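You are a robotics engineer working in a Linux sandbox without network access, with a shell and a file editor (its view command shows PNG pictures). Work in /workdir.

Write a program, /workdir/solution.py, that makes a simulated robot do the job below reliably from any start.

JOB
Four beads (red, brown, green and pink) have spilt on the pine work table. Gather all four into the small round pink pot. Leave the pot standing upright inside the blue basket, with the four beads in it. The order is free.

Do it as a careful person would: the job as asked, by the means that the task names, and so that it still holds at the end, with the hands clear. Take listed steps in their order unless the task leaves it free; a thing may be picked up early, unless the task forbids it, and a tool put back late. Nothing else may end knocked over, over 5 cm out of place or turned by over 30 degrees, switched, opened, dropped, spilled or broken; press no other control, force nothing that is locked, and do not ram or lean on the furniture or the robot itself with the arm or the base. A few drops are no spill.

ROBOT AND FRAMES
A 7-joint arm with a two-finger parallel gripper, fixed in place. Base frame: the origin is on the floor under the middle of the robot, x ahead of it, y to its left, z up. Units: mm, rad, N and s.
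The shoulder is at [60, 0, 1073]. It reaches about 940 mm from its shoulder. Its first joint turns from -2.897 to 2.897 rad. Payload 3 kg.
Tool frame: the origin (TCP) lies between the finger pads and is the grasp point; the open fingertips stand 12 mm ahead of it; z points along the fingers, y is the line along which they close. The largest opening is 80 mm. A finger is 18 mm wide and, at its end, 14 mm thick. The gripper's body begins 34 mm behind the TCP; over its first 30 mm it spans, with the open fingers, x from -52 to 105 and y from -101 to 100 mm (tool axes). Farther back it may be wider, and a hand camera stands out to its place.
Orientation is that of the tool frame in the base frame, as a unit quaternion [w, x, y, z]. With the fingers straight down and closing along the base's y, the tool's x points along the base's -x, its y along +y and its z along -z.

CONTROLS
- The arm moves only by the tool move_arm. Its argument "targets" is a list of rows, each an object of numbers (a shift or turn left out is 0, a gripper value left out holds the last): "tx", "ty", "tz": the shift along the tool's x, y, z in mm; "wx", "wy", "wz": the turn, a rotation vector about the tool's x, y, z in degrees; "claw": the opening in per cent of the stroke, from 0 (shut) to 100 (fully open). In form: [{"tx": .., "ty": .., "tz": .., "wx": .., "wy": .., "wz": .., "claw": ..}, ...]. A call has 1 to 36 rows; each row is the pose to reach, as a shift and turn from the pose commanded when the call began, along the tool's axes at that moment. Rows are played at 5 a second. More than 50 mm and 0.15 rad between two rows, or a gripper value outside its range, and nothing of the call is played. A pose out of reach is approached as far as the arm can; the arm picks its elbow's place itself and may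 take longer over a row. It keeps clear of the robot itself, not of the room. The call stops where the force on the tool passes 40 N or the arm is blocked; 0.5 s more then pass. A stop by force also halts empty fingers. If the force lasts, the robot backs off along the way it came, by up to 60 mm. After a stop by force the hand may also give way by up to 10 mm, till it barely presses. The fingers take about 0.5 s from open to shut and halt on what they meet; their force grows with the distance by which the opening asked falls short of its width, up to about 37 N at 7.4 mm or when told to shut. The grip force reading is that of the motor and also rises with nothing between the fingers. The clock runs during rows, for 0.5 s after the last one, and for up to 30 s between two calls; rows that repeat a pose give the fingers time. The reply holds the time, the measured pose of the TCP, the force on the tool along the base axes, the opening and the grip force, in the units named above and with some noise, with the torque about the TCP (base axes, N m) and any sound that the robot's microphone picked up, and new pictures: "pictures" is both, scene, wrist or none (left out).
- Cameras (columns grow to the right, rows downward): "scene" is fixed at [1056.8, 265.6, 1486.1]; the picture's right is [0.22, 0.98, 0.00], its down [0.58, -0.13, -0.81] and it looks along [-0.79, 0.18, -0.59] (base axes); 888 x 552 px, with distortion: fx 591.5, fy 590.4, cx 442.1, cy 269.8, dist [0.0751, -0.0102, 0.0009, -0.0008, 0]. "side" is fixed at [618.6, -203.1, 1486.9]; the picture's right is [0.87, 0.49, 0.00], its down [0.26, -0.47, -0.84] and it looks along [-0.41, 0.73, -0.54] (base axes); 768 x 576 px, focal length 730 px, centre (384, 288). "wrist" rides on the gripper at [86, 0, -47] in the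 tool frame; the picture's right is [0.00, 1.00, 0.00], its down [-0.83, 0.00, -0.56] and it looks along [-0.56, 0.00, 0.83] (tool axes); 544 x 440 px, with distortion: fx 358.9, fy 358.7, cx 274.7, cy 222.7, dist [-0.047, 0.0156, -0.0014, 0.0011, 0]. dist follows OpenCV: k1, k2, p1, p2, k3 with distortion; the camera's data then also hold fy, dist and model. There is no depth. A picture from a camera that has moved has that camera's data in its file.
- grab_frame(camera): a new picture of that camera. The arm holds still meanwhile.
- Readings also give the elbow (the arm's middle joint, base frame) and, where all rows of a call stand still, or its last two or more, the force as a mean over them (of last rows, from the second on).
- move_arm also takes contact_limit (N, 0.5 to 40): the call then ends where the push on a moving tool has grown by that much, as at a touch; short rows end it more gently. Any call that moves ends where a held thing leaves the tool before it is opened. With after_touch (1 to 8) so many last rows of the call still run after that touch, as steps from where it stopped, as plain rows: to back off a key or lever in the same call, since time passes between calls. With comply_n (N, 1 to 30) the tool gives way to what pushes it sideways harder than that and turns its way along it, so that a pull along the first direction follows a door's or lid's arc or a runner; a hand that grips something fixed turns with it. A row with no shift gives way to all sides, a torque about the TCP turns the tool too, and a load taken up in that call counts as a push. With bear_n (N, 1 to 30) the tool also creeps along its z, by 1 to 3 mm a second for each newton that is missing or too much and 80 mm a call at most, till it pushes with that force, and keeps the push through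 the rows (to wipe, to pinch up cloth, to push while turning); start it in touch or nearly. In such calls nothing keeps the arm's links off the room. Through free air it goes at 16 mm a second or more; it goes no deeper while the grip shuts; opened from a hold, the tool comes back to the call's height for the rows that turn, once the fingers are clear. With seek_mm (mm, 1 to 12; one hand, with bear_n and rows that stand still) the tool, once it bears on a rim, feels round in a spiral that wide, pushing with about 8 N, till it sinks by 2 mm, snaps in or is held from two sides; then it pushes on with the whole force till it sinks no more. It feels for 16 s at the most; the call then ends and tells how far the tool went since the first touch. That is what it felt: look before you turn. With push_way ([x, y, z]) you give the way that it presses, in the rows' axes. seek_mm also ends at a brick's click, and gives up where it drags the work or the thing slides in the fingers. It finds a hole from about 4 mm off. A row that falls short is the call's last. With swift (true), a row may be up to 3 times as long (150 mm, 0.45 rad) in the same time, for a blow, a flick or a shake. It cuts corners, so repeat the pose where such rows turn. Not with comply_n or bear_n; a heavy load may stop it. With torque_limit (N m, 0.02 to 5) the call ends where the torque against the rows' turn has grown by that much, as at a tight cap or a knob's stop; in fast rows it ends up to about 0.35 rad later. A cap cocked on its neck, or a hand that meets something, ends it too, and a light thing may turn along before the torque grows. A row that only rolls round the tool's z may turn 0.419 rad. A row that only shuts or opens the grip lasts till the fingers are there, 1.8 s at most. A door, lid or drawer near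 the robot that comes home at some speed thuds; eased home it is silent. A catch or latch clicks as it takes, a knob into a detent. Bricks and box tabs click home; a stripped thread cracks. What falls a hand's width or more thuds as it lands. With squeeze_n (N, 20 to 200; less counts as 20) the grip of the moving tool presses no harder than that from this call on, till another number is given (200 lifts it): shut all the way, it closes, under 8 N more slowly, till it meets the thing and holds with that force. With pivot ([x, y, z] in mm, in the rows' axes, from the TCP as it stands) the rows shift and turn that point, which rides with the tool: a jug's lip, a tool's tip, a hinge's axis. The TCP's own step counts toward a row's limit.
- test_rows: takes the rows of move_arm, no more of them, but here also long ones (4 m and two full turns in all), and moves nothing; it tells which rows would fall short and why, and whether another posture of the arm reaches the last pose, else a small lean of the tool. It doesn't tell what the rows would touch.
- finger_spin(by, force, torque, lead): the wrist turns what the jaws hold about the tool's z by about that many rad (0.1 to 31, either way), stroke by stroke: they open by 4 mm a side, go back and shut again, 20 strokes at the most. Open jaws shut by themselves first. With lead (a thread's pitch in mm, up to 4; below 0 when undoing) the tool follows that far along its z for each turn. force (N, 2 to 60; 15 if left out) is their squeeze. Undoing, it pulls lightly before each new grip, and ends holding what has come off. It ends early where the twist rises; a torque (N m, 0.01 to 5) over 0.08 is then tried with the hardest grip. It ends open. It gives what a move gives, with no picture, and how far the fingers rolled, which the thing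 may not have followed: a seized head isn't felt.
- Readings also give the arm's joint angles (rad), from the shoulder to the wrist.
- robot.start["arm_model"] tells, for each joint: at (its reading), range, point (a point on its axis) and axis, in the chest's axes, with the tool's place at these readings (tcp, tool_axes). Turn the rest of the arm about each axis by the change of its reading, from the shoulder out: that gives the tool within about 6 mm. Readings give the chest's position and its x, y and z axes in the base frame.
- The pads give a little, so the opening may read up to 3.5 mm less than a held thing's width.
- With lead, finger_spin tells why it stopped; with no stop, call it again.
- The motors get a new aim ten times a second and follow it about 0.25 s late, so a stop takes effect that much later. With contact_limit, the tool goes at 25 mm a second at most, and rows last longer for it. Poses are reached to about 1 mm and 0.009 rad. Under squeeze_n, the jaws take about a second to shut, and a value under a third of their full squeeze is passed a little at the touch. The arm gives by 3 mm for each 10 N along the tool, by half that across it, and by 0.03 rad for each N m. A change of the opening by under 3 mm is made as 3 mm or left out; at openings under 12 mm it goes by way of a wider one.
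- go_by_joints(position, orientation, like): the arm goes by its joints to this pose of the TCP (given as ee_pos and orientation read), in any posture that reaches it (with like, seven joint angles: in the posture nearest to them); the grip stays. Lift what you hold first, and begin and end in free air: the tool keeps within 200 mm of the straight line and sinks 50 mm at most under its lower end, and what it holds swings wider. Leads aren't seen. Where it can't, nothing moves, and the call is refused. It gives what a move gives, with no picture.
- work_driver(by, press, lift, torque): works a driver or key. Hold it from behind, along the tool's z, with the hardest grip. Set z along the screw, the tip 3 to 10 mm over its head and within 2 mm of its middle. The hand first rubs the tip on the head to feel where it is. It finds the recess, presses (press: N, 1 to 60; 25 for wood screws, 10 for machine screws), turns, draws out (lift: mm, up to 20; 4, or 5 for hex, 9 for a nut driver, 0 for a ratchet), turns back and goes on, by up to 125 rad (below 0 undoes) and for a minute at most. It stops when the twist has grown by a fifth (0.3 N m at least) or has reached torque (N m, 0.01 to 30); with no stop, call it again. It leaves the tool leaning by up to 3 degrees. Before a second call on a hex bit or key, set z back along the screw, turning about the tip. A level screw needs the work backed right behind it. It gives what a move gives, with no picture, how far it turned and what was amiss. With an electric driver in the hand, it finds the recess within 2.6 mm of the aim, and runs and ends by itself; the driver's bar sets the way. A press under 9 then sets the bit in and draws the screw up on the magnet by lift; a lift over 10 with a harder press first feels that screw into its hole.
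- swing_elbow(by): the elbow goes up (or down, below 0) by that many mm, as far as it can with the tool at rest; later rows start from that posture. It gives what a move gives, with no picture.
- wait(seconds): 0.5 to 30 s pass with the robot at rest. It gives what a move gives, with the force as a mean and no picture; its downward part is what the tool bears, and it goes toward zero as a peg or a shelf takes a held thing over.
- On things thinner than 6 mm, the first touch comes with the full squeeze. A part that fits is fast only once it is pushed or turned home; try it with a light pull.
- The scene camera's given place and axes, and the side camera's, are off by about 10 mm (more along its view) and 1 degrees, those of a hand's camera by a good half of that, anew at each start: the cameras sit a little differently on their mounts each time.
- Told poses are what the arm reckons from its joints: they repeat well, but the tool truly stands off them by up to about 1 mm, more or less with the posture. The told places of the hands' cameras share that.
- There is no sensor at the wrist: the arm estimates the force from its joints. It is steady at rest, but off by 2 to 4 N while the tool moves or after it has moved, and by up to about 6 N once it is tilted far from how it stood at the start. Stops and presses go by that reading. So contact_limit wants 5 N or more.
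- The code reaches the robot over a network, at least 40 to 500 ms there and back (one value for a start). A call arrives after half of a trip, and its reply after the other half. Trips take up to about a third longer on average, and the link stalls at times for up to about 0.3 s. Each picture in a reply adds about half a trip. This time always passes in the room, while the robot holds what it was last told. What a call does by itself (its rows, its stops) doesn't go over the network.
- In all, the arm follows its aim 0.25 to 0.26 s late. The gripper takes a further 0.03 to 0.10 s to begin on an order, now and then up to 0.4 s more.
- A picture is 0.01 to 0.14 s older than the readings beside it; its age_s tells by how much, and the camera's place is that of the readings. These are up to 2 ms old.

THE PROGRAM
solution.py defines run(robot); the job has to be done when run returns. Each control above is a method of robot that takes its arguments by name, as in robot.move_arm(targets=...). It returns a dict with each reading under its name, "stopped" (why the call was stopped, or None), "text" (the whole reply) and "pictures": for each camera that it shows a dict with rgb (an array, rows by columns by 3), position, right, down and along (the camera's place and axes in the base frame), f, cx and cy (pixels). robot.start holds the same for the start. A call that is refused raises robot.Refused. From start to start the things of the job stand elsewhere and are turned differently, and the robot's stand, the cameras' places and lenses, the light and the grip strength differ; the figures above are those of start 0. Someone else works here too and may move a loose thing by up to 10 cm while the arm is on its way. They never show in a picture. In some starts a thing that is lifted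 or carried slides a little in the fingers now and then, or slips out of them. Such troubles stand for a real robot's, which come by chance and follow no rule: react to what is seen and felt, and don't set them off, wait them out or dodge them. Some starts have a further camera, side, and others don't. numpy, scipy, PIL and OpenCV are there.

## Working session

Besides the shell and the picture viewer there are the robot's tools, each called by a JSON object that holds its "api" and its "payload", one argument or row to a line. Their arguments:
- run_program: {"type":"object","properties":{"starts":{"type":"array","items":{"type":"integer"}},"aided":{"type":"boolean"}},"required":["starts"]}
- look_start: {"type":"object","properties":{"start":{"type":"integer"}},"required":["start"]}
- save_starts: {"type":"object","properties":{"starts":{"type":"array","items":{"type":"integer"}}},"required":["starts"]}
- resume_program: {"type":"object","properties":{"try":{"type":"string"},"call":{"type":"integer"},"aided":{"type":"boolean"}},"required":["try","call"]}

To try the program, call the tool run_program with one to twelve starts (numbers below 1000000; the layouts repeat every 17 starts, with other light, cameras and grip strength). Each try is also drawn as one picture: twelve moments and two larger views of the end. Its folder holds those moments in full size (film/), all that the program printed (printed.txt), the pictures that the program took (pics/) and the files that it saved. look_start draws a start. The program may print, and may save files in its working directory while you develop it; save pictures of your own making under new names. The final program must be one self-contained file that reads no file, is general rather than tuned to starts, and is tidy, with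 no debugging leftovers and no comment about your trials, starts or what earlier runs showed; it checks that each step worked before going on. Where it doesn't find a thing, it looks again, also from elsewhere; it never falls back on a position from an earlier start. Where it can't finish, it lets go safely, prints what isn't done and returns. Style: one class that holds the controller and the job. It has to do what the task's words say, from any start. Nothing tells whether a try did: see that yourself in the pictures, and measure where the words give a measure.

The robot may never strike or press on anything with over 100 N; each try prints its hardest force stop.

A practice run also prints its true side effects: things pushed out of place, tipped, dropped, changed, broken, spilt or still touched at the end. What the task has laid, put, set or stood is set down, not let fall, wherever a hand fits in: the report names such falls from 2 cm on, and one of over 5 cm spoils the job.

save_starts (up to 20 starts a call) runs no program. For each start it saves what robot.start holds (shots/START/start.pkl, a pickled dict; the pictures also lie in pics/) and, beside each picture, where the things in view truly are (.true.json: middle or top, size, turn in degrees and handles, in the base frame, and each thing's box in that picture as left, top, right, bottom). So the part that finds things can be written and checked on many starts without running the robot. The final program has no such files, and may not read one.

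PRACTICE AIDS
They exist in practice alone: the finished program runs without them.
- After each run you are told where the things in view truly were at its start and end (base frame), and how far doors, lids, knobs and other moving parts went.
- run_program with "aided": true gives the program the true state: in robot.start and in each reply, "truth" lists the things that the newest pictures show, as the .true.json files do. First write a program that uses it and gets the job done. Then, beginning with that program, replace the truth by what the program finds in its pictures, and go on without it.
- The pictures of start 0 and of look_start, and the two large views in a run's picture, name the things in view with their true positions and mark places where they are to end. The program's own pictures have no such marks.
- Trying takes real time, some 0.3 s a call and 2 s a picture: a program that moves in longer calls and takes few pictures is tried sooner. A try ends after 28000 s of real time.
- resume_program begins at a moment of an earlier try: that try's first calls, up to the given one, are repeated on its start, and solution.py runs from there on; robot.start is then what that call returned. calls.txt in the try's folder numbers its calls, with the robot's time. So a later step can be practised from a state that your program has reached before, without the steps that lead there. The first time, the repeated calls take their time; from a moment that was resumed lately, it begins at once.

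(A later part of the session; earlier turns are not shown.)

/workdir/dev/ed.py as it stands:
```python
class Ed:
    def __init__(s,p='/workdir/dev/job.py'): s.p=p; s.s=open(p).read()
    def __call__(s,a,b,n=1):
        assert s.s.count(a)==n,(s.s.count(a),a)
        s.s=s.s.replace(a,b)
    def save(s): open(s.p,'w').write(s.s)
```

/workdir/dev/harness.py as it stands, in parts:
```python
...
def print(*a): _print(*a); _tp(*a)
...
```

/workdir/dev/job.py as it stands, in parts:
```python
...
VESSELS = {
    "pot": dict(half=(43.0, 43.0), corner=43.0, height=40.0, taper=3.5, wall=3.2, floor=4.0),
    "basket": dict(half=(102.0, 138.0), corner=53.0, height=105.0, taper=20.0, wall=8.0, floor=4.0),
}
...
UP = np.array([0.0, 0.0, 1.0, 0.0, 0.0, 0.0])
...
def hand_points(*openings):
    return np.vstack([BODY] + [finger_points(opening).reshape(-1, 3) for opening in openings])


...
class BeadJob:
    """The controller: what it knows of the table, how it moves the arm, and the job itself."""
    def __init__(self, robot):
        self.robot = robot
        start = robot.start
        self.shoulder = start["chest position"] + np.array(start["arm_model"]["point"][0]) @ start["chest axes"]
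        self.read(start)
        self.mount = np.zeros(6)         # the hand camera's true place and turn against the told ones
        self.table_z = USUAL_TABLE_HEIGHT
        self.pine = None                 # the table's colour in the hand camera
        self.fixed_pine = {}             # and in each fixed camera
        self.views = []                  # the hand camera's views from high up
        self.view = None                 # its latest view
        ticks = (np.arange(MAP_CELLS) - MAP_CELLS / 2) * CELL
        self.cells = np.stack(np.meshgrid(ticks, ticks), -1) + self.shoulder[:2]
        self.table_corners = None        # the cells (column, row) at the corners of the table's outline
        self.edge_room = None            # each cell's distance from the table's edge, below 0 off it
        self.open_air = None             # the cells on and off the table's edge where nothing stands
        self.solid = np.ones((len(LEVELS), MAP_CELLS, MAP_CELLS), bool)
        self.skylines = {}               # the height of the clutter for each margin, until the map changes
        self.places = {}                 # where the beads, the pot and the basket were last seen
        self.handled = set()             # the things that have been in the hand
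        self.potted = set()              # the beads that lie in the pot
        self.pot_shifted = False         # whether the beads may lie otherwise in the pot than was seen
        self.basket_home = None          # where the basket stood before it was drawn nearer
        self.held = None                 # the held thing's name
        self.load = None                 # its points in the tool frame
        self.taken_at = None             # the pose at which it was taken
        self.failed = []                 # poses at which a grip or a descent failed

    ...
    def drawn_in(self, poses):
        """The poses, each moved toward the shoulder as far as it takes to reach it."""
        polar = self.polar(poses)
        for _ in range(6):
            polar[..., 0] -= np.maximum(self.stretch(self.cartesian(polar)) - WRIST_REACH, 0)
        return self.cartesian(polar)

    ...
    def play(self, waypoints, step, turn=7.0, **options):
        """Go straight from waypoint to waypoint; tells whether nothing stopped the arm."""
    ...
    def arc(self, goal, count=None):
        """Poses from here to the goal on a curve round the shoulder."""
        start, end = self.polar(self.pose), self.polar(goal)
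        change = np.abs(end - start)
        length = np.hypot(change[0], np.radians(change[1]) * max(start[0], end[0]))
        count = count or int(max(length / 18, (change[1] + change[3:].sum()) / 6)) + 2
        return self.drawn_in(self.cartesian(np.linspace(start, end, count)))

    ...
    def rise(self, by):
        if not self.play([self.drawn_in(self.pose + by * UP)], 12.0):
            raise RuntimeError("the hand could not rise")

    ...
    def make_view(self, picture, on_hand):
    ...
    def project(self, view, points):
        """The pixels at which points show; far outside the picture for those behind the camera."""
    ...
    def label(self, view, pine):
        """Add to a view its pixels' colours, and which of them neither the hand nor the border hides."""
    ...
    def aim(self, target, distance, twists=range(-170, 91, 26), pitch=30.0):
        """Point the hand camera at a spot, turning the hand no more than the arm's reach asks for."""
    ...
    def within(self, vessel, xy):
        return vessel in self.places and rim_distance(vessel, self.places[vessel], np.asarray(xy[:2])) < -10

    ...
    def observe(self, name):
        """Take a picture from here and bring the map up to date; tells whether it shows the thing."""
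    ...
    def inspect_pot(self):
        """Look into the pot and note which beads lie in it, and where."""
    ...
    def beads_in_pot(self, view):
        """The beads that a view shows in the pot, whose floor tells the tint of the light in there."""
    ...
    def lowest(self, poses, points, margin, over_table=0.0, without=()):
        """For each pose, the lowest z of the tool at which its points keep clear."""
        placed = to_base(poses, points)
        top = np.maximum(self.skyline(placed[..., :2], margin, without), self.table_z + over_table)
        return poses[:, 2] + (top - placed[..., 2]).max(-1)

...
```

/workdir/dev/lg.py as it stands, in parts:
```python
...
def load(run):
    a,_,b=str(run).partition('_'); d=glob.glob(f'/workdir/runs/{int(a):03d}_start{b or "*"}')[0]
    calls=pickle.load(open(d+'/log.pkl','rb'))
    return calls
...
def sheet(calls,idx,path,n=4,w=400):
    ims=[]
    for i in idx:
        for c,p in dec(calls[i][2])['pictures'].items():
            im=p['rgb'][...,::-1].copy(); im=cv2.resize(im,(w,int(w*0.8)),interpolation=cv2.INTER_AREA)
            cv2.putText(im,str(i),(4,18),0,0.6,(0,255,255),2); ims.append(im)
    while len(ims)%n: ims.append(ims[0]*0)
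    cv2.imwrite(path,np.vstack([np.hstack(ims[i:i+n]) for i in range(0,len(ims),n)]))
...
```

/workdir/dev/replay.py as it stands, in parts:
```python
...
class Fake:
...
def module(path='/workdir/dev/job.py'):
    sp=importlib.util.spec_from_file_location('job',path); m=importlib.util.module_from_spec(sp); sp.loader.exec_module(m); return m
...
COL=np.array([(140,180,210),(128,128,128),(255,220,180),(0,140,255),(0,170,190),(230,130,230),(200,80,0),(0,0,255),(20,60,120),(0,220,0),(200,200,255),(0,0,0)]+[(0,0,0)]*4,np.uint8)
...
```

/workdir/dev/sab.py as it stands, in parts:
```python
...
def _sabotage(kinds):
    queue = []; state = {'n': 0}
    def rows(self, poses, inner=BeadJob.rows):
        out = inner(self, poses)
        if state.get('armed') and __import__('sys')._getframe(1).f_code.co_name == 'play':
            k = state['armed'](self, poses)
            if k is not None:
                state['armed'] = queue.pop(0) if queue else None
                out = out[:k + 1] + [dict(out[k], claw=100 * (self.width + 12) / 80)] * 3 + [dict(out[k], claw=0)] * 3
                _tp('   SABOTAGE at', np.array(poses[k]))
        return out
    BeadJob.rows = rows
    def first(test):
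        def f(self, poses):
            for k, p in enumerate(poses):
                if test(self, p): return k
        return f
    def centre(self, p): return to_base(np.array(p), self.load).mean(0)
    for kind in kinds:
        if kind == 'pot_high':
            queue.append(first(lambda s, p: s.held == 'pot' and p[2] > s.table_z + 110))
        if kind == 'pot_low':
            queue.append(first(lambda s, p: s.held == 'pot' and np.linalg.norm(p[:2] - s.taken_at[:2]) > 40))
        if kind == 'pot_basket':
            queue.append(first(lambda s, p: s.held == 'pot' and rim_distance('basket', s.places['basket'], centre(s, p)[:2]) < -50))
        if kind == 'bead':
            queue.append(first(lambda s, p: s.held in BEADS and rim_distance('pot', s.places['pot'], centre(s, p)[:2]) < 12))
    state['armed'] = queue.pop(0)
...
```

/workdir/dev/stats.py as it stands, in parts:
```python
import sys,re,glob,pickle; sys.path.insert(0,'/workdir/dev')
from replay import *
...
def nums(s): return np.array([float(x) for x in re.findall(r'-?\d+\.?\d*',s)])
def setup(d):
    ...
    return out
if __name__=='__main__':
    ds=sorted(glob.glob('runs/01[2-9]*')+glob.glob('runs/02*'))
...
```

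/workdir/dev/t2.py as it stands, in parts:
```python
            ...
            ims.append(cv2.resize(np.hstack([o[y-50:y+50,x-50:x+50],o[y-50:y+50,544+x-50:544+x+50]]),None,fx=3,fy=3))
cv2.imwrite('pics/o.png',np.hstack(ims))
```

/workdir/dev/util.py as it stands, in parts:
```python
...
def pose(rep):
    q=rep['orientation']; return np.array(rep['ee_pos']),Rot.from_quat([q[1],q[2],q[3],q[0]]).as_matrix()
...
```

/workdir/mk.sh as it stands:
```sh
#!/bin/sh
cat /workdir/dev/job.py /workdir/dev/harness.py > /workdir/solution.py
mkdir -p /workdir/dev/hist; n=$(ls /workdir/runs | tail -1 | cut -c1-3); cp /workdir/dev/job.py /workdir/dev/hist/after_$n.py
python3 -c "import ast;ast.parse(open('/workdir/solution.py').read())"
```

```bash
cd /workdir; for s in 6 16; do echo == $s; grep -v "calibrate\|in pot" runs/017_start$s/trace.txt | cut -c1-220; done; grep -h -A3 "SABOTAGE" runs/017_start1[12]/trace.txt | cut -c1-200; python3 dev/lg.py 17_16 38 58 | cut -c1-120
```

```text
== 6
  [25] surveyed 9 [178.9 902.4 759.8 -31.1]
  [39 t=101.8] take red [ 670.1  458.7  774.5 -150.     0.3   -0.1] 17.6 [670.3 458.4 759.8   0. ]
   SABOTAGE at [ 594.9  397.5  822.1 -150.     0.1    9. ]
Setback: the red bead slipped out of the fingers.
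  [42] let_go [ 595.   397.3  821.4 -150.     0.3    9.1]
  [54 t=129.5] take brown [ 357.7  361.5  773.8 -140.4    0.1    0.3] 17.9 [357.9 361.7 759.8   0. ]
  [60] let_go [ 569.1  376.6  783.2 -150.1    0.2   11.8]
  [72 t=162.7] take green [ 325.8  498.7  773.8 -129.7   -0.2   -0.3] 16.8 [325.7 498.6 759.8   0. ]
  [79] let_go [561.8 363.7 781.8  90.1   0.2  17.6]
  [91 t=201.0] take pink [458.4 494.6 774.  109.8  -0.1   0.1] 16.8 [457.6 494.  759.8   0. ]
  [98] let_go [548.3 371.2 794.7  -0.5   0.3   0.3]
  [115 t=245.7] take red [ 783.2  477.8  777.1 -169.9    0.3   32.3] 17.9 [783.  477.8 759.8   0. ]
  [122] let_go [561.7 386.6 794.   89.6   0.1   0.1]
  basket [178.7 897.7 759.8 148.1] -> [157.8 739.1 759.8 148.1]
  [135 t=292.5] take basket [109.1 784.9 859.2 148.4 -10.5   0. ] 3.6 [178.7 897.7 759.8 148.1]
  [138] let_go [ 87.6 627.  857.4 147.8 -11.1   0. ]
  [151 t=326.2] take pot [602.3 370.6 790.2  89.9   5.2  20.2] 3.9 [562.3 372.3 759.8   0. ]
   SABOTAGE at [204.8 723.  913.2 143.4   5.2  20.2]
   SOUND call 155 heard: thud
Setback: the pot slipped out of the fingers.
  [156] let_go [204.9 723.  913.  143.3   5.   20.3]
  [167 t=359.3] take basket [ 81.3 627.3 859.3 147.  -11.    0.2] 3.6 [154.5 738.  759.8 -33.1]
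  [170] let_go [109.2 784.6 859.5 148.2 -10.4   0.1]
   SHORT call 186 out of reach, approached as far as the arm can: row 5 (row 5: the arm would meet the robot's body; short by 9.0 mm and 0.07 rad)
Setback: the arm did not get to where it was sent.
  [187] let_go [ 318.4  293.3 1051.3  100.9   -0.1   16.9]
  [192] let_go [ 173.4  823.1  900.9 -134.9   -0.3   30.2]
Done: the pot stands in the basket with all four beads.
cpu 43
== 16
  [25] surveyed 9 [247.4 672.9 761.    5.9]
  [37 t=97.9] take red [753.1 467.7 776.9 170.    0.3  21.8] 17.6 [752.1 467.8 761.    0. ]
   SABOTAGE at [475.3 459.  824.3 178.1   0.1   4.2]
   STOP call 40 [488.9, 461.9, 824.1] 0.0 stopped in row 6: the held thing left the tool; the commanded pose is now the measured one
Setback: the red bead slipped out of the fingers.
  [41] let_go [488.8 461.8 824.2 177.6   0.2   5.2]
  [53 t=129.2] take brown [519.9 305.4 775.6 180.   -0.1  -0.3] 17.6 [519.7 305.2 761.    0. ]
  [59] let_go [ 432.6  446.6  784.  -149.7    0.1   12.1]
  [72 t=171.6] take green [264.2 482.  776.1  99.8  -0.3 -11.6] 18.0 [263.7 481.1 761.    0. ]
  [78] let_go [418.9 432.2 785.7  60.2   0.3  11.9]
  [90 t=205.2] take pink [236.8 323.4 775.   69.9  -0.1   0.2] 17.6 [236.8 323.4 761.    0. ]
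  [96] let_go [415.4 455.7 794.2 120.    0.    6.1]
Setback: the red bead is not under the hand.
  [106] let_go [465.6 490.3 816.7  50.2  -0.   -0.1]
  [119 t=270.0] take red [ 463.9  488.7  775.  -140.4    0.1   -0.1] 18.0 [464.  488.4 761.    0. ]
  [126] let_go [429.9 431.5 795.6 119.9  -0.3   5.9]
  basket [248.2 677.  761.  186.5] -> [248.2 677.  761.  186.5]
  [141 t=311.9] take pot [385.1 428.3 794.7 109.7  -5.   19.9] 4.4 [422.4 443.8 761.    0. ]
   SABOTAGE at [291.6 624.4 917.7 175.6  -5.   19.9]
   SOUND call 144 heard: thud
Setback: the pot slipped out of the fingers.
  [145] let_go [291.  624.7 918.1 175.8  -4.7  19.7]
  [149] let_go [ 257.3  620.   901.5 -172.4   -0.3   30.1]
Done: the pot stands in the basket with all four beads.
cpu 45
   SABOTAGE at [ 559.3  387.5  821.4 -180.    -0.     9. ]
Setback: the red bead slipped out of the fingers.
  [41] let_go [559.4 387.9 821.9 179.8   0.1   8.8]
  [44] in pot [518.8 376.3 759.7   0. ] {}
--
   SABOTAGE at [ 292.2  701.5  912.  -205.6    5.    20. ]
   SOUND call 146 heard: thud
Setback: the pot slipped out of the fingers.
  [147] let_go [292.3 702.  911.7 154.4   5.1  20.2]
--
   SABOTAGE at [ 470.3  449.4  822.6 -172.5    0.1    8.9]
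Setback: the red bead slipped out of the fingers.
  [46] let_go [ 470.1  449.5  822.3 -172.3    0.1    9. ]
  [49] in pot [512.1 436.2 760.5   0. ] {}
--
   SABOTAGE at [239.6 742.3 916.3 167.2  -4.9  20.1]
   SOUND call 151 heard: thud
Setback: the pot slipped out of the fingers.
  [152] let_go [239.2 741.9 915.4 167.3  -4.6  20.2]
38 test_rows every row is in reach
39 move_arm 14 {} 104.3 [552.5 472.5 790.9] [175.6   0.1   9.6] w 17.6 gf 33.3 F [1.9 0.6 0. ] 
40 move_arm 12 {} 106.0 [488.9 461.9 824.1] [177.6   0.2   5.3] w 0.0 gf 24.1 F [ 0.6  0.1 -0.8] stopped in row 6: the h
41 move_arm 3 {} 107.3 [488.8 461.8 824.2] [177.6   0.2   5.2] w 14.0 gf 0.1 F [ 0.4  0.2 -0.4] 
42 move_arm 9 {} 109.8 [488.6 461.4 910.8] [177.6   0.2   5.2] w 14.0 gf 0.0 F [-0.2 -0.7  1. ] 
43 move_arm 13 {} 113.1 [390.2 433.6 901.8] [-165.6   -0.2   30.2] w 14.0 gf 0.2 F [ 2.3 -1.5  3.8] 
44 grab_frame taken
45 move_arm 10 {} 116.6 [485.7 307.2 901.6] [178.   -0.1  29.9] w 14.0 gf 0.0 F [0.  0.4 2.5] 
46 grab_frame taken
47 test_rows every row is in reach
48 move_arm 3 {} 119.5 [485.7 307.2 901.6] [178.   -0.1  29.9] w 30.0 gf 0.0 F [-0.1  0.3  2.4] 
49 move_arm 12 {} 122.6 [519.5 304.7 816.9] [180.    0.2   0.1] w 30.0 gf 0.1 F [ 0.7  0.4 -0.1] 
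50 grab_frame taken
51 move_arm 10 {'contact_limit': 8} 125.9 [520.1 305.5 779.1] [180.    0.2   0.1] w 30.0 gf 0.0 F [1.1 0.6 2.3] 
52 move_arm 5 {'contact_limit': 8} 127.7 [519.8 305.4 775.6] [180.   -0.1  -0.3] w 30.0 gf 0.0 F [1.  0.6 2. ] 
53 move_arm 3 {} 129.2 [519.9 305.4 775.6] [180.   -0.1  -0.3] w 17.6 gf 34.0 F [0.8 0.7 2. ] 
54 test_rows every row is in reach
55 move_arm 16 {} 136.2 [432.4 447.  822.9] [-150.1   -0.2   12.5] w 17.6 gf 33.9 F [-0.7 -0.1  0.1] 
56 grab_frame taken
57 move_arm 10 {'contact_limit': 8} 139.5 [431.9 445.8 787.5] [-150.2    0.2   11.7] w 17.6 gf 34.5 F [-0.2  0.   3.2] 
58 move_arm 4 {'contact_limit': 8} 141.1 [432.6 446.6 784. ] [-149.7    0.1   12.1] w 17.6 gf 34.1 F [-0.1  0.2  2.5] 
```

View /workdir/pics/sheet.png

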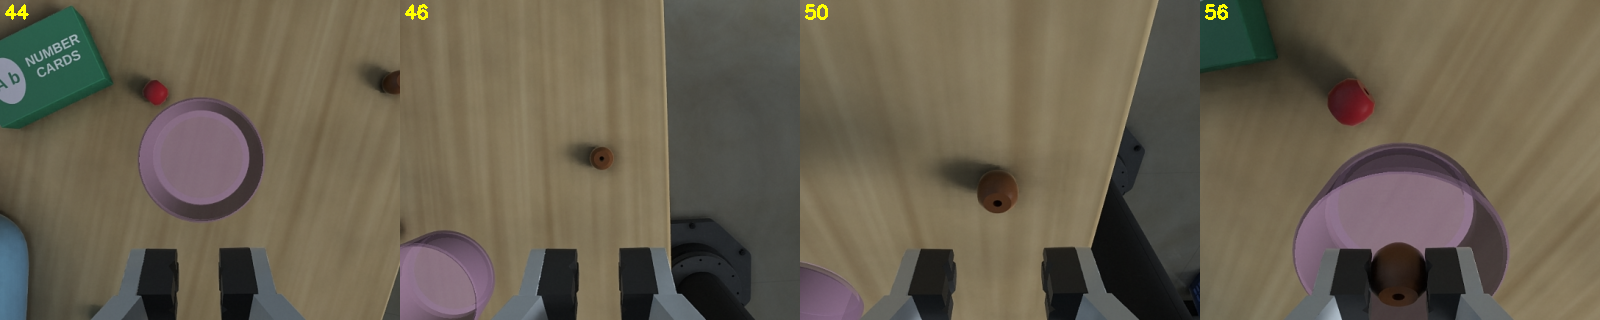

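```bash
cd /workdir; python3 - <<'E'
import sys; sys.path.insert(0,'dev')
from lg import *
a=load('17_16'); b=load('17_6')
ia=[i for i in range(99,119) if a[i][2].get('pictures')]; ib=[i for i in range(156,193) if b[i][2].get('pictures')]
print(ia,ib)
sheet(a,ia,'pics/s1.png',n=5,w=320); sheet(b,ib,'pics/s2.png',n=5,w=320)
cv2.imwrite('pics/sheet.png',np.vstack([cv2.imread('pics/s1.png'),cv2.imread('pics/s2.png')]))
E
```

```text
[99, 101, 105, 109, 111, 116] [159, 161, 174, 176, 178, 180, 182, 185, 191]
```

View /workdir/pics/sheet.png

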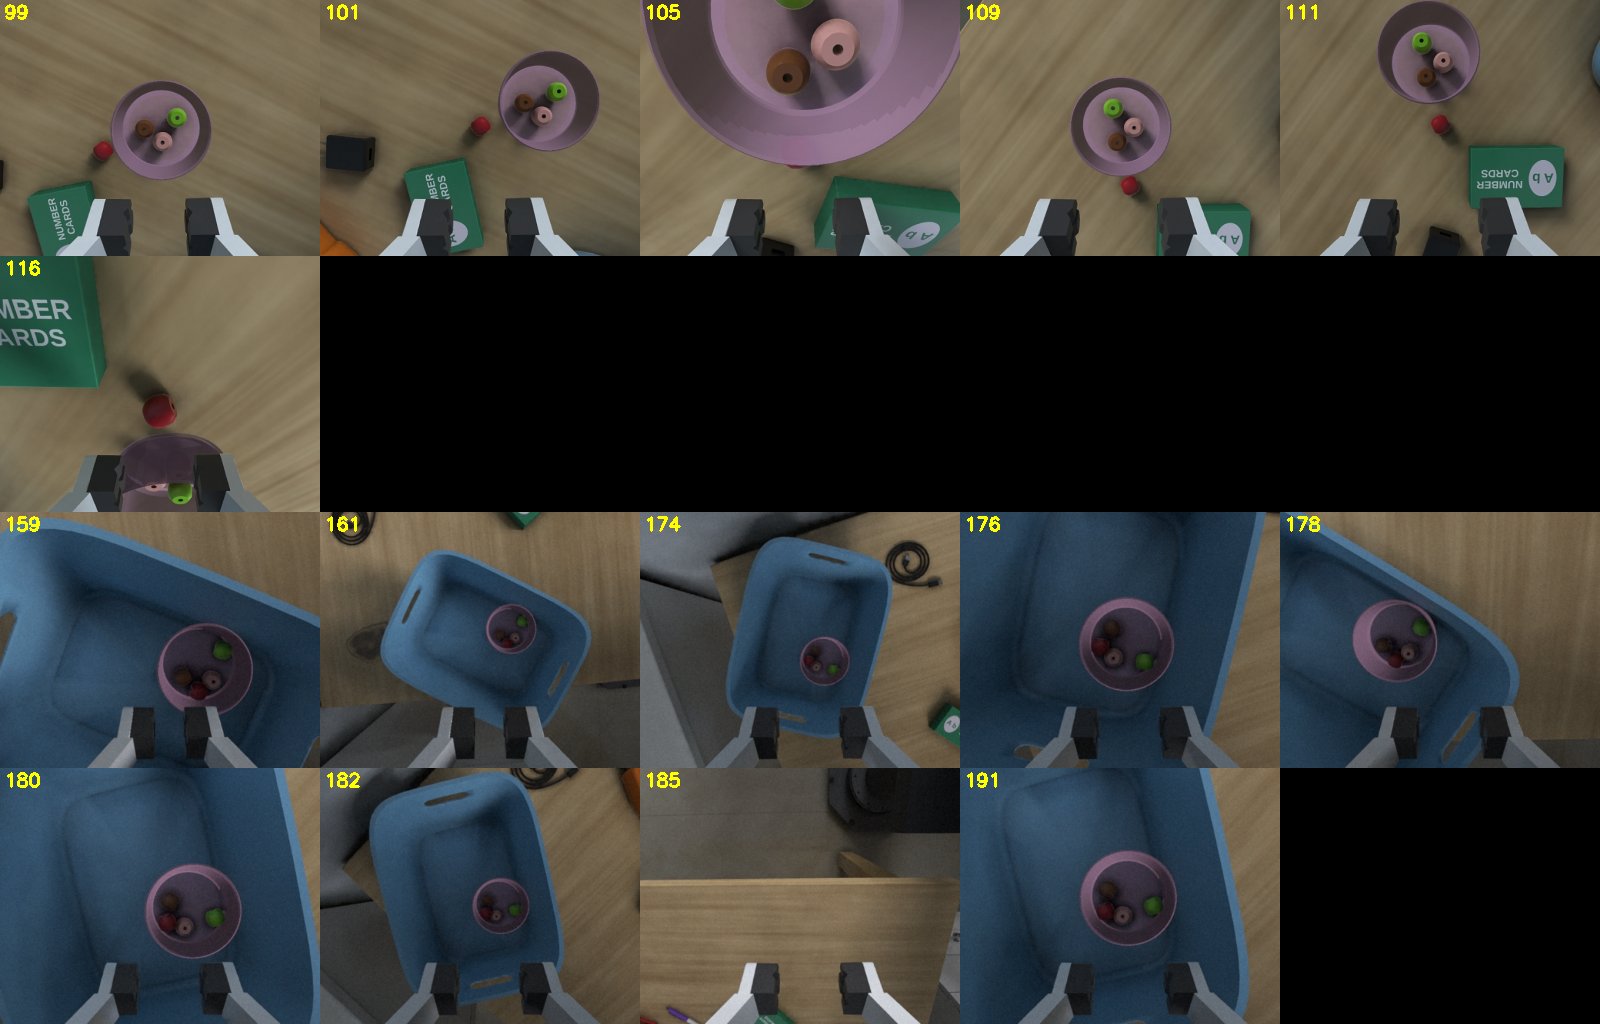

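```bash
cd /workdir; tail -8 runs/017_start6/trace.txt | cut -c1-220; cat > dev/inpot.py <<'E'
import sys; sys.path.insert(0,'/workdir/dev')
from stats import *
def one(d):
    try: m,j,calls,tr,views,n=setup(d)
    except Exception as e: return []
    out=[]
    for l in tr:
        g=re.search(r'\[(\d+)\] in pot \[(.*?)\] (.*)',l)
        if g:
            i=int(g.group(1)); v=views[i]
            out.append(dict(d=d[5:],i=i,pot=nums(g.group(2)),names=re.findall(r"'(\w+)'",g.group(3)),pine=j.pine,mount=j.mount,table_z=j.table_z,
                view={k:v[k] for k in ('rgb','position','axes','lens','dist','hand')}))
    return out
if __name__=='__main__':
    ds=sorted(glob.glob('runs/01[2-9]*')+glob.glob('runs/02*'))
    with Pool(2) as p: res=sum(p.map(one,ds),[])
    pickle.dump(res,open('dev/inpot.pkl','wb')); print(len(res))
E
python3 dev/inpot.py; cat > dev/inpot2.py <<'E'
import sys; sys.path.insert(0,'/workdir/dev')
from stats import *
m=module(); res=pickle.load(open('dev/inpot.pkl','rb')); calls=load('17_6')
def prepare(r):
    j=m.BeadJob(Fake(calls,0)); j.pine,j.mount,j.table_z=r['pine'],r['mount'],r['table_z']; j.edge_room=np.full((740,740),100.)
    v=r['view']; v2=j.make_view(dict(rgb=v['rgb'],position=v['position'],right=v['axes'][:,0],down=v['axes'][:,1],along=v['axes'][:,2],f=1,cx=0,cy=0),True); v2.update(v); j.label(v2,j.pine)
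    j.places={'pot':r['pot']}
    if r['pot'][2]>j.table_z+2: j.places['basket']=r['pot']
    return j,v2
if __name__=='__main__':
    rows=[]
    for r in res:
        j,v=prepare(r); got={}; S=j.sightings
        def spy(view,b):
            out=S(view,b); got[b]=max([s[1] for s in out if np.linalg.norm(s[0][:2]-r['pot'][:2])<31] or [0]); got['labels']=view['labels']; return out
        j.sightings=spy; seen=j.beads_in_pot(v)
        x,y=np.clip(j.project(v,r['pot'][:3]).astype(int),75,(468,364))
        crop=np.vstack([np.clip(v['rgb'][y-75:y+75,x-75:x+75,::-1]*1.5,0,255).astype(np.uint8),COL[got['labels']][y-75:y+75,x-75:x+75]])
        rows.append((r,got,crop))
    for b in m.BEADS:
        for inb in (0,1):
            t=[g[b] for r,g,_ in rows if b in r['names'] and (r['pot'][2]>r['table_z']+2)==inb]; f=[g[b] for r,g,_ in rows if b not in r['names'] and (r['pot'][2]>r['table_z']+2)==inb]
            print(b,inb,len(t),np.sort(t)[:6].round(2).tolist(),np.median(t).round(2),'absent',len(f),np.sort(f)[::-1][:4].round(2).tolist())
    worst=sorted(rows,key=lambda x:min([x[1][b] for b in (m.BEADS if x[0]['pot'][2]>x[0]['table_z']+2 else x[0]['names'])] or [1]))[:22]
    ims=[]
    for r,g,c in worst:
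        c=c.copy(); cv2.putText(c,r['d'][1:].replace('start','')+' %d'%r['i'],(1,11),0,0.4,(0,255,255)); cv2.putText(c,' '.join('%d'%(100*g[b]) for b in m.BEADS),(1,146),0,0.45,(0,255,255)); ims.append(c)
    cv2.imwrite('pics/o.png',np.vstack([np.hstack(ims[:11]),np.hstack(ims[11:])]))
E
python3 dev/inpot2.py
```

```text
  [178] in pot [199.3 847.4 763.8   0. ] {'red': array([-26.7,   6.8]), 'pink': array([-17.4,  -8. ]), 'green': array([ 11.9, -24.2])}
   SHORT call 186 out of reach, approached as far as the arm can: row 5 (row 5: the arm would meet the robot's body; short by 9.0 mm and 0.07 rad)
Setback: the arm did not get to where it was sent.
  [187] let_go [ 318.4  293.3 1051.3  100.9   -0.1   16.9]
  [191] in pot [199.3 847.5 763.8   0. ] {'green': array([ 12. , -25.1]), 'red': array([-26.6,   5.3]), 'pink': array([-16.9,  -9.2]), 'brown': array([-8.6, 17.7])}
  [192] let_go [ 173.4  823.1  900.9 -134.9   -0.3   30.2]
Done: the pot stands in the basket with all four beads.
cpu 43
243
red 0 176 [0.71, 0.71, 0.72, 0.72, 0.73, 0.73] 0.91 absent 17 [0, 0, 0, 0]
red 1 50 [0.6, 0.64, 0.65, 0.72, 0.72, 0.73] 0.8 absent 0 []
brown 0 145 [0.56, 0.57, 0.59, 0.59, 0.61, 0.61] 0.88 absent 48 [0, 0, 0, 0]
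brown 1 49 [0.44, 0.44, 0.46, 0.48, 0.48, 0.48] 0.73 absent 1 [0.36]
green 0 120 [0.7, 0.79, 0.8, 0.8, 0.8, 0.81] 0.92 absent 73 [0, 0, 0, 0]
green 1 50 [0.72, 0.77, 0.77, 0.78, 0.8, 0.8] 0.91 absent 0 []
pink 0 91 [0.64, 0.64, 0.65, 0.69, 0.7, 0.72] 0.84 absent 102 [0.24, 0.19, 0.16, 0.16]
pink 1 50 [0.69, 0.7, 0.73, 0.74, 0.76, 0.76] 0.81 absent 0 []
```

View /workdir/pics/o.png

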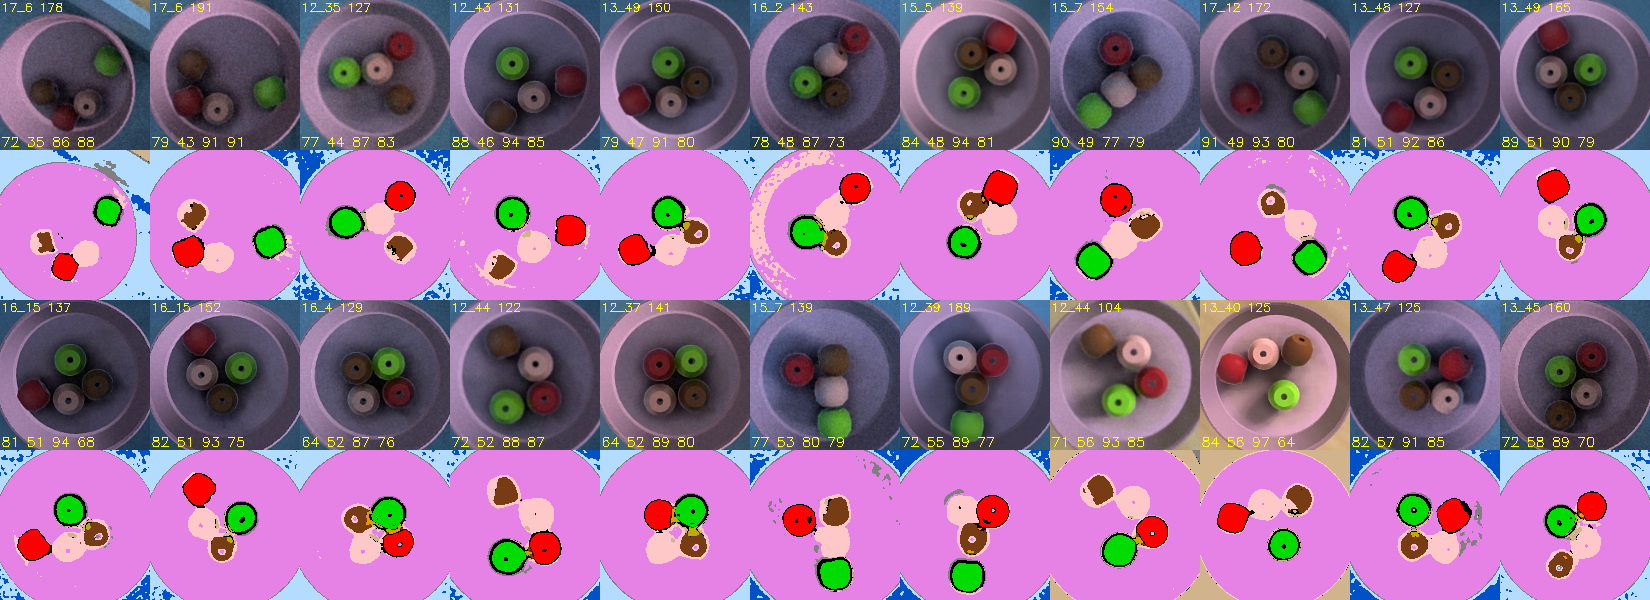

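```bash
cd /workdir; python3 - <<'E'
import sys; sys.path.insert(0,'dev')
from ed import Ed
rep=Ed()
rep('''                if match > 0.4 and np.linalg.norm(place[:2] - pot[:2]) < 31:
''','''                if match > (0.45 if bead == "pink" else 0.15) and np.linalg.norm(place[:2] - pot[:2]) < 31:
''')
rep('''        """The beads that a view shows in the pot, whose floor tells the tint of the light in there."""
''','''        """The beads that a view shows in the pot, whose floor tells the tint of the light in there.

        Only the pink bead can be confused with the pot itself, so a fleck of colour will do for the others.
        """
''')
rep('''        self.handled = set()             # the things that have been in the hand
''','''        self.handled = set()             # the things that have been in the hand
        self.fallen = set()              # those of them that left it last by slipping out
''')
rep('''                name, self.held = self.held, None
''','''                name, self.held = self.held, None
                self.fallen.add(name)
''')
rep('''        self.handled.add(name)
''','''        self.handled.add(name)
        self.fallen.discard(name)
''')
rep('''        return "pot" in self.places and self.within("basket", self.places["pot"])
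''','''        return "pot" in self.places and "pot" not in self.fallen and self.within("basket", self.places["pot"])
''')
rep('''["the pot is not in the basket"]''','''["the pot is not set down in the basket"]''')
rep('''    def travel(self, goal):
        """Go to a pose over whatever stands on the way. A load is carried slowly and low."""
        path, points = self.arc(goal), hand_points(self.width)
        if self.held:
            points = np.vstack([points, self.load])
            margin = 18.0 if self.held == "pot" else 7.0
            floor = self.lowest(path, points, margin, over_table=14.0)
        else:
            floor = np.maximum(self.lowest(path, points, 25.0, over_table=35.0), path[:, 2])
        apart = np.abs(np.arange(len(path))[:, None] - np.arange(len(path)))
        path[:, 2] = (floor - 25.0 * np.maximum(apart - 1, 0)).max(1)
        path = self.drawn_in(path)
        if self.held:
            arrived = self.play([path[0], *path, path[-1], goal], 20.0)
        else:
            arrived = self.play([path[0], *path[:-1:2], path[-1], path[-1], goal], 45.0)
        if not arrived:
            self.failed.append(goal)
            raise RuntimeError("the arm did not get to where it was sent")
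''','''    def moving_points(self):
        return np.vstack([hand_points(self.width), self.load]) if self.held else hand_points(self.width)

    def raised(self, pose, margin, over_table=0.0):
        """The pose, lifted as far as it takes to keep the hand and its load clear."""
        return pose + max(self.lowest(pose[None], self.moving_points(), margin, over_table)[0] - pose[2], 0) * UP

    def travel(self, goal):
        """Go to a pose over whatever is on the way, a load slowly and low; tells whether the arm got there."""
        path, points = self.arc(goal), self.moving_points()
        if self.held:
            floor = self.lowest(path, points, 18.0 if self.held == "pot" else 7.0, over_table=14.0)
        else:
            floor = np.maximum(self.lowest(path, points, 25.0, over_table=35.0), path[:, 2])
        apart = np.abs(np.arange(len(path))[:, None] - np.arange(len(path)))
        path[:, 2] = (floor - 25.0 * np.maximum(apart - 1, 0)).max(1)
        path = self.drawn_in(path)
        if self.held:
            arrived = self.play([path[0], *path, path[-1], goal], 20.0)
        else:
            arrived = self.play([path[0], *path[:-1:2], path[-1], path[-1], goal], 45.0)
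        if not arrived:
            self.failed.append(goal)
        return arrived

    def hover(self, pose, height):
        """Go to stand over a pose, higher than asked if something is in the way there."""
        if not self.travel(self.raised(pose + height * UP, 5.0)):
            raise RuntimeError("the arm did not get to where it was sent")
''')
rep("self.travel(pose + 42 * UP)","self.hover(pose, 42.0)")
rep("self.travel(pose + 50 * UP)","self.hover(pose, 50.0)")
rep("self.travel(starts[best] + 40 * UP)","self.hover(starts[best], 40.0)")
rep("self.travel(pose + 15 * UP)","self.hover(pose, 15.0)")
rep('''            above = pose + (VESSELS["basket"]["height"] + 18) * UP
            self.travel(above)
''','''            self.hover(pose, lift)
''')
rep('''        room = room - 0.03 * np.linalg.norm(fits[:, :2], axis=1)
''','''        room = room - 0.03 * np.linalg.norm(fits[:, :2], axis=1)
        lift = VESSELS["basket"]["height"] + 18
''')
rep('''            self.failed.append(pose)
            self.rise(above[2] - self.pose[2])
            raise RuntimeError("the hand met something on its way down into the basket")''','''            self.failed.append(pose)
            self.rise(pose[2] + lift - self.pose[2])
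            raise RuntimeError("the hand met something on its way down into the basket")''')
rep('''0.0]))
        self.rise(above[2] - self.pose[2])
''','''0.0]))
        self.rise(lift)
''')
rep('''            over_rim = planned[2] - self.table_z + VESSELS["pot"]["height"] + 7.0
            above = pose.copy()
            above[2] = self.lowest(pose[None], np.vstack([hand_points(self.width), self.load]), 7.0, over_rim)[0]
            self.travel(above)
            if not self.observe("pot"):
                self.inspect_pot()
            shift = self.places["pot"][:2] - planned[:2]
            if np.linalg.norm(shift) > 5:
                continue
            if np.linalg.norm(self.pose[:3] - above[:3]) > 10:
                self.travel(above)
''','''            over_rim = planned[2] - self.table_z + VESSELS["pot"]["height"] + 7.0
            lift = self.raised(pose, 7.0, over_rim)[2] - pose[2]
            self.hover(pose, lift)
            in_view = self.observe("pot")
            if not in_view:
                self.inspect_pot()
            shift = self.places["pot"][:2] - planned[:2]
            if np.linalg.norm(shift) > 5:
                continue
            if not in_view:
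                self.hover(pose, lift)
''')
rep('''            self.pot_shifted = True
            self.rise(above[2] - self.pose[2])
''','''            self.pot_shifted = True
            self.rise(pose[2] + lift - self.pose[2])
''')
rep('''            try:
                self.aim(target, distance, (twist,), pitch)
            except RuntimeError as trouble:
                print(f"Looking from here instead: {trouble}.")
''','''            self.aim(target, distance, (twist,), pitch)
''')
rep('''self.lowest(poses, hand_points(self.width), 25.0))''','''self.lowest(poses, self.moving_points(), 25.0))''')
rep('''        """Point the hand camera at a spot, turning the hand no more than the arm's reach asks for."""''','''        """Point the hand camera at a spot as well as the arm can, turning the hand no more than need be."""''')
rep.save()
E
grep -n "travel(\|hover(" dev/job.py; python3 dev/inpot2.py | head -3; sed -i "s/rim_distance('basket', s.places\['basket'\], centre(s, p)\[:2\]) < -50/rim_distance('basket', s.places['basket'], centre(s, p)[:2]) < -35/" dev/sab.py; ./mk.sh; echo "KIND=['pot_basket']; NO_SIDE=False" >> solution.py; cat dev/sab.py >> solution.py
```

```text
297:    def travel(self, goal):
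315:    def hover(self, pose, height):
317:        if not self.travel(self.raised(pose + height * UP, 5.0)):
431:        self.travel(near[cost.argmin()])
794:            self.hover(pose, 42.0)
853:            self.hover(pose, lift)
861:                self.hover(pose, lift)
954:        self.hover(starts[best], 40.0)
982:            self.hover(pose, 50.0)
1019:            self.hover(pose, lift)
1072:            self.hover(pose, 15.0)
red 0 176 [0.71, 0.71, 0.72, 0.72, 0.73, 0.73] 0.91 absent 17 [0, 0, 0, 0]
red 1 50 [0.6, 0.64, 0.65, 0.72, 0.72, 0.73] 0.8 absent 0 []
brown 0 145 [0.56, 0.57, 0.59, 0.59, 0.61, 0.61] 0.88 absent 48 [0, 0, 0, 0]
```

{"api": "run_program", "payload": {
  "starts": [18,23,29,31]
}}

```text
start 18: the program ran to its end; ended at 336 s after 150 calls; force stops 0; side effects: bead pot was dropped, not set down; bead pot was let fall 12 cm into its place; picture: runs/018_start18/film.png
truly, at the start (base frame, mm): big bead middle [702.0, 506.0, 768.0], turned 39.0 degrees; bead pot middle [477.0, 448.0, 780.0], turned 124.0 degrees; big bead middle [681.0, 415.0, 768.0], turned 24.0 degrees; big bead middle [260.0, 519.0, 768.0], turned -64.0 degrees; big bead middle [481.0, 260.0, 768.0], turned -107.0 degrees; blue basket top [228.0, 726.0, 764.0], turned -24.0 degrees; card box middle [460.0, 580.0, 770.0], turned -52.0 degrees; black charger middle [578.0, 573.0, 771.0], turned -70.0 degrees
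truly, at the end (base frame, mm): big bead middle [230.0, 750.0, 776.0], turned 21.0 degrees; bead pot middle [243.0, 766.0, 784.0], turned 93.0 degrees; big bead middle [259.0, 766.0, 776.0], turned 88.0 degrees; big bead middle [230.0, 772.0, 776.0], turned 111.0 degrees; big bead middle [241.0, 791.0, 777.0], turned -49.0 degrees; blue basket top [230.0, 725.0, 764.0], turned -25.0 degrees; plastic basket middle [230.0, 725.0, 812.0], turned -25.0 degrees; cleaning bowl middle [-120.0, 902.0, 891.0], turned -90.0 degrees; small cable plug middle [457.0, 924.0, 763.0], turned 50.0 degrees; charging cable middle [458.0, 917.0, 762.0]; large cable plug middle [497.0, 867.0, 763.0], turned -5.0 degrees; card box middle [460.0, 580.0, 770.0], turned -52.0 degrees; bubble blower toy middle [581.0, 733.0, 776.0], turned 80.0 degrees; orange toy trigger middle [575.0, 713.0, 775.0], slid to -0.0 (shut 0.0, open 5.0)
truly, parts that move: orange toy trigger slides from 0 (shut) to 5 (open) mm: -0 at the start, -0 to -0 on the way, -0 at the end; red stapler arm turns from 0 (shut) to 6 (open) degrees: -0 at the start, -0 to -0 on the way, -0 at the end; grey remote swing button slides from 0 (shut) to 2 (open) mm: -0 at the start, -0 to -0 on the way, -0 at the end; grey remote mode button slides from 0 (shut) to 2 (open) mm: -0 at the start, -0 to -0 on the way, -0 at the end; grey remote timer button slides from 0 (shut) to 2 (open) mm: -0 at the start, -0 to -0 on the way, -0 at the end
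Setback: the pot slipped out of the fingers.
Done: the pot stands in the basket with all four beads.

start 23: the program ran to its end; ended at 489 s after 229 calls; force stops 0; side effects: none; picture: runs/018_start23/film.png
truly, at the start (base frame, mm): big bead middle [672.0, 459.0, 768.0], turned 40.0 degrees; bead pot middle [562.0, 372.0, 780.0], turned 133.0 degrees; big bead middle [359.0, 362.0, 768.0], turned -4.0 degrees; big bead middle [327.0, 499.0, 768.0], turned -66.0 degrees; big bead middle [458.0, 493.0, 768.0], turned 85.0 degrees; blue basket top [180.0, 899.0, 764.0], turned -32.0 degrees
truly, at the end (base frame, mm): big bead middle [584.0, 444.0, 773.0], turned 109.0 degrees; bead pot middle [567.0, 425.0, 780.0], turned 122.0 degrees; big bead middle [563.0, 417.0, 772.0], turned -144.0 degrees; big bead middle [561.0, 437.0, 772.0], turned -11.0 degrees; big bead middle [581.0, 419.0, 772.0], turned 130.0 degrees; blue basket top [180.0, 899.0, 764.0], turned -32.0 degrees; black charger middle [528.0, 623.0, 771.0], turned -70.0 degrees; ballpoint pen middle [609.0, 638.0, 764.0], turned -40.0 degrees; card box middle [410.0, 630.0, 770.0], turned -52.0 degrees; red stapler arm middle [758.0, 633.0, 792.0], turned to -0.0 degrees (shut 0.0, open 6.0); stapler middle [755.0, 635.0, 772.0], turned -25.0 degrees; orange toy trigger middle [525.0, 763.0, 775.0], slid to -0.0 (shut 0.0, open 5.0); bubble blower toy middle [531.0, 783.0, 776.0], turned 80.0 degrees; ballpoint pen middle [641.0, 760.0, 764.0], turned -97.0 degrees; grey remote swing button middle [737.0, 766.0, 779.0], slid to -0.0 (shut 0.0, open 2.0); grey remote mode button middle [726.0, 783.0, 779.0], slid to -0.0 (shut 0.0, open 2.0)
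truly, parts that move: orange toy trigger slides from 0 (shut) to 5 (open) mm: -0 at the start, -0 to -0 on the way, -0 at the end; red stapler arm turns from 0 (shut) to 6 (open) degrees: -0 at the start, -0 to -0 on the way, -0 at the end; grey remote swing button slides from 0 (shut) to 2 (open) mm: -0 at the start, -0 to -0 on the way, -0 at the end; grey remote mode button slides from 0 (shut) to 2 (open) mm: -0 at the start, -0 to -0 on the way, -0 at the end
Setback: the pink bead is not under the hand.
Setback: no pose in reach fits.
Setback: no pose in reach fits.
Setback: no pose in reach fits.
Setback: no pose in reach fits.
Setback: no pose in reach fits.
Not done: the pot is not set down in the basket.

start 29: the program ran to its end; ended at 438 s after 181 calls; force stops 0; side effects: bead pot was dropped, not set down; bead pot was let fall 11 cm into its place; picture: runs/018_start29/film.png
truly, at the start (base frame, mm): big bead middle [408.0, 466.0, 768.0], turned 12.0 degrees; bead pot middle [512.0, 435.0, 780.0], turned -4.0 degrees; big bead middle [742.0, 344.0, 768.0], turned 149.0 degrees; big bead middle [175.0, 493.0, 768.0], turned -76.0 degrees; big bead middle [227.0, 458.0, 768.0], turned 46.0 degrees; blue basket top [217.0, 893.0, 764.0], turned 179.0 degrees; card box middle [460.0, 580.0, 770.0], turned -52.0 degrees; black charger middle [578.0, 573.0, 771.0], turned -70.0 degrees
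truly, at the end (base frame, mm): big bead middle [221.0, 872.0, 777.0], turned 5.0 degrees; bead pot middle [219.0, 850.0, 784.0], turned 42.0 degrees; big bead middle [221.0, 833.0, 776.0], turned 73.0 degrees; big bead middle [205.0, 856.0, 776.0], turned 12.0 degrees; big bead middle [223.0, 851.0, 776.0], turned -40.0 degrees; blue basket top [220.0, 892.0, 764.0], turned 176.0 degrees; plastic basket middle [220.0, 892.0, 812.0], turned 176.0 degrees; cleaning bowl middle [-120.0, 902.0, 891.0], turned -90.0 degrees; small cable plug middle [457.0, 924.0, 763.0], turned 50.0 degrees; charging cable middle [458.0, 917.0, 762.0]; large cable plug middle [497.0, 867.0, 763.0], turned -5.0 degrees; card box middle [460.0, 580.0, 770.0], turned -52.0 degrees; bubble blower toy middle [581.0, 733.0, 776.0], turned 80.0 degrees; orange toy trigger middle [575.0, 713.0, 775.0], slid to -0.0 (shut 0.0, open 5.0)
truly, parts that move: orange toy trigger slides from 0 (shut) to 5 (open) mm: -0 at the start, -0 to -0 on the way, -0 at the end; red stapler arm turns from 0 (shut) to 6 (open) degrees: -0 at the start, -0 to -0 on the way, -0 at the end; grey remote power button slides from 0 (shut) to 2 (open) mm: -0 at the start, -0 to -0 on the way, -0 at the end; grey remote mode button slides from 0 (shut) to 2 (open) mm: -0 at the start, -0 to -0 on the way, -0 at the end; grey remote swing button slides from 0 (shut) to 2 (open) mm: -0 at the start, -0 to -0 on the way, -0 at the end
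Setback: the pot slipped out of the fingers.
Done: the pot stands in the basket with all four beads.

start 31: the program ran to its end; ended at 407 s after 165 calls; force stops 0; side effects: bead pot was dropped, not set down; bead pot was let fall 12 cm into its place; picture: runs/018_start31/film.png
truly, at the start (base frame, mm): big bead middle [432.0, 326.0, 768.0], turned 171.0 degrees; bead pot middle [601.0, 326.0, 780.0], turned 90.0 degrees; big bead middle [680.0, 274.0, 768.0], turned -69.0 degrees; big bead middle [510.0, 278.0, 768.0], turned -123.0 degrees; big bead middle [195.0, 264.0, 768.0], turned 18.0 degrees; blue basket top [202.0, 705.0, 764.0], turned -8.0 degrees
truly, at the end (base frame, mm): big bead middle [202.0, 770.0, 777.0], turned -158.0 degrees; bead pot middle [205.0, 743.0, 784.0], turned 49.0 degrees; big bead middle [201.0, 748.0, 776.0], turned -20.0 degrees; big bead middle [232.0, 739.0, 777.0], turned -82.0 degrees; big bead middle [180.0, 756.0, 777.0], turned -80.0 degrees; blue basket top [203.0, 705.0, 764.0], turned -8.0 degrees; plastic basket middle [203.0, 705.0, 812.0], turned -8.0 degrees; cleaning bowl middle [-120.0, 902.0, 891.0], turned -90.0 degrees; card box middle [460.0, 580.0, 770.0], turned -52.0 degrees; small cable plug middle [457.0, 924.0, 763.0], turned 50.0 degrees; charging cable middle [458.0, 917.0, 762.0]; large cable plug middle [497.0, 867.0, 763.0], turned -5.0 degrees
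truly, parts that move: orange toy trigger slides from 0 (shut) to 5 (open) mm: -0 at the start, -0 to -0 on the way, -0 at the end; red stapler arm turns from 0 (shut) to 6 (open) degrees: -0 at the start, -0 to -0 on the way, -0 at the end; grey remote mode button slides from 0 (shut) to 2 (open) mm: -0 at the start, -0 to -0 on the way, -0 at the end; grey remote swing button slides from 0 (shut) to 2 (open) mm: -0 at the start, -0 to -0 on the way, -0 at the end
Setback: the pink bead slipped out of the fingers.
Setback: the pot slipped out of the fingers.
Done: the pot stands in the basket with all four beads.
```

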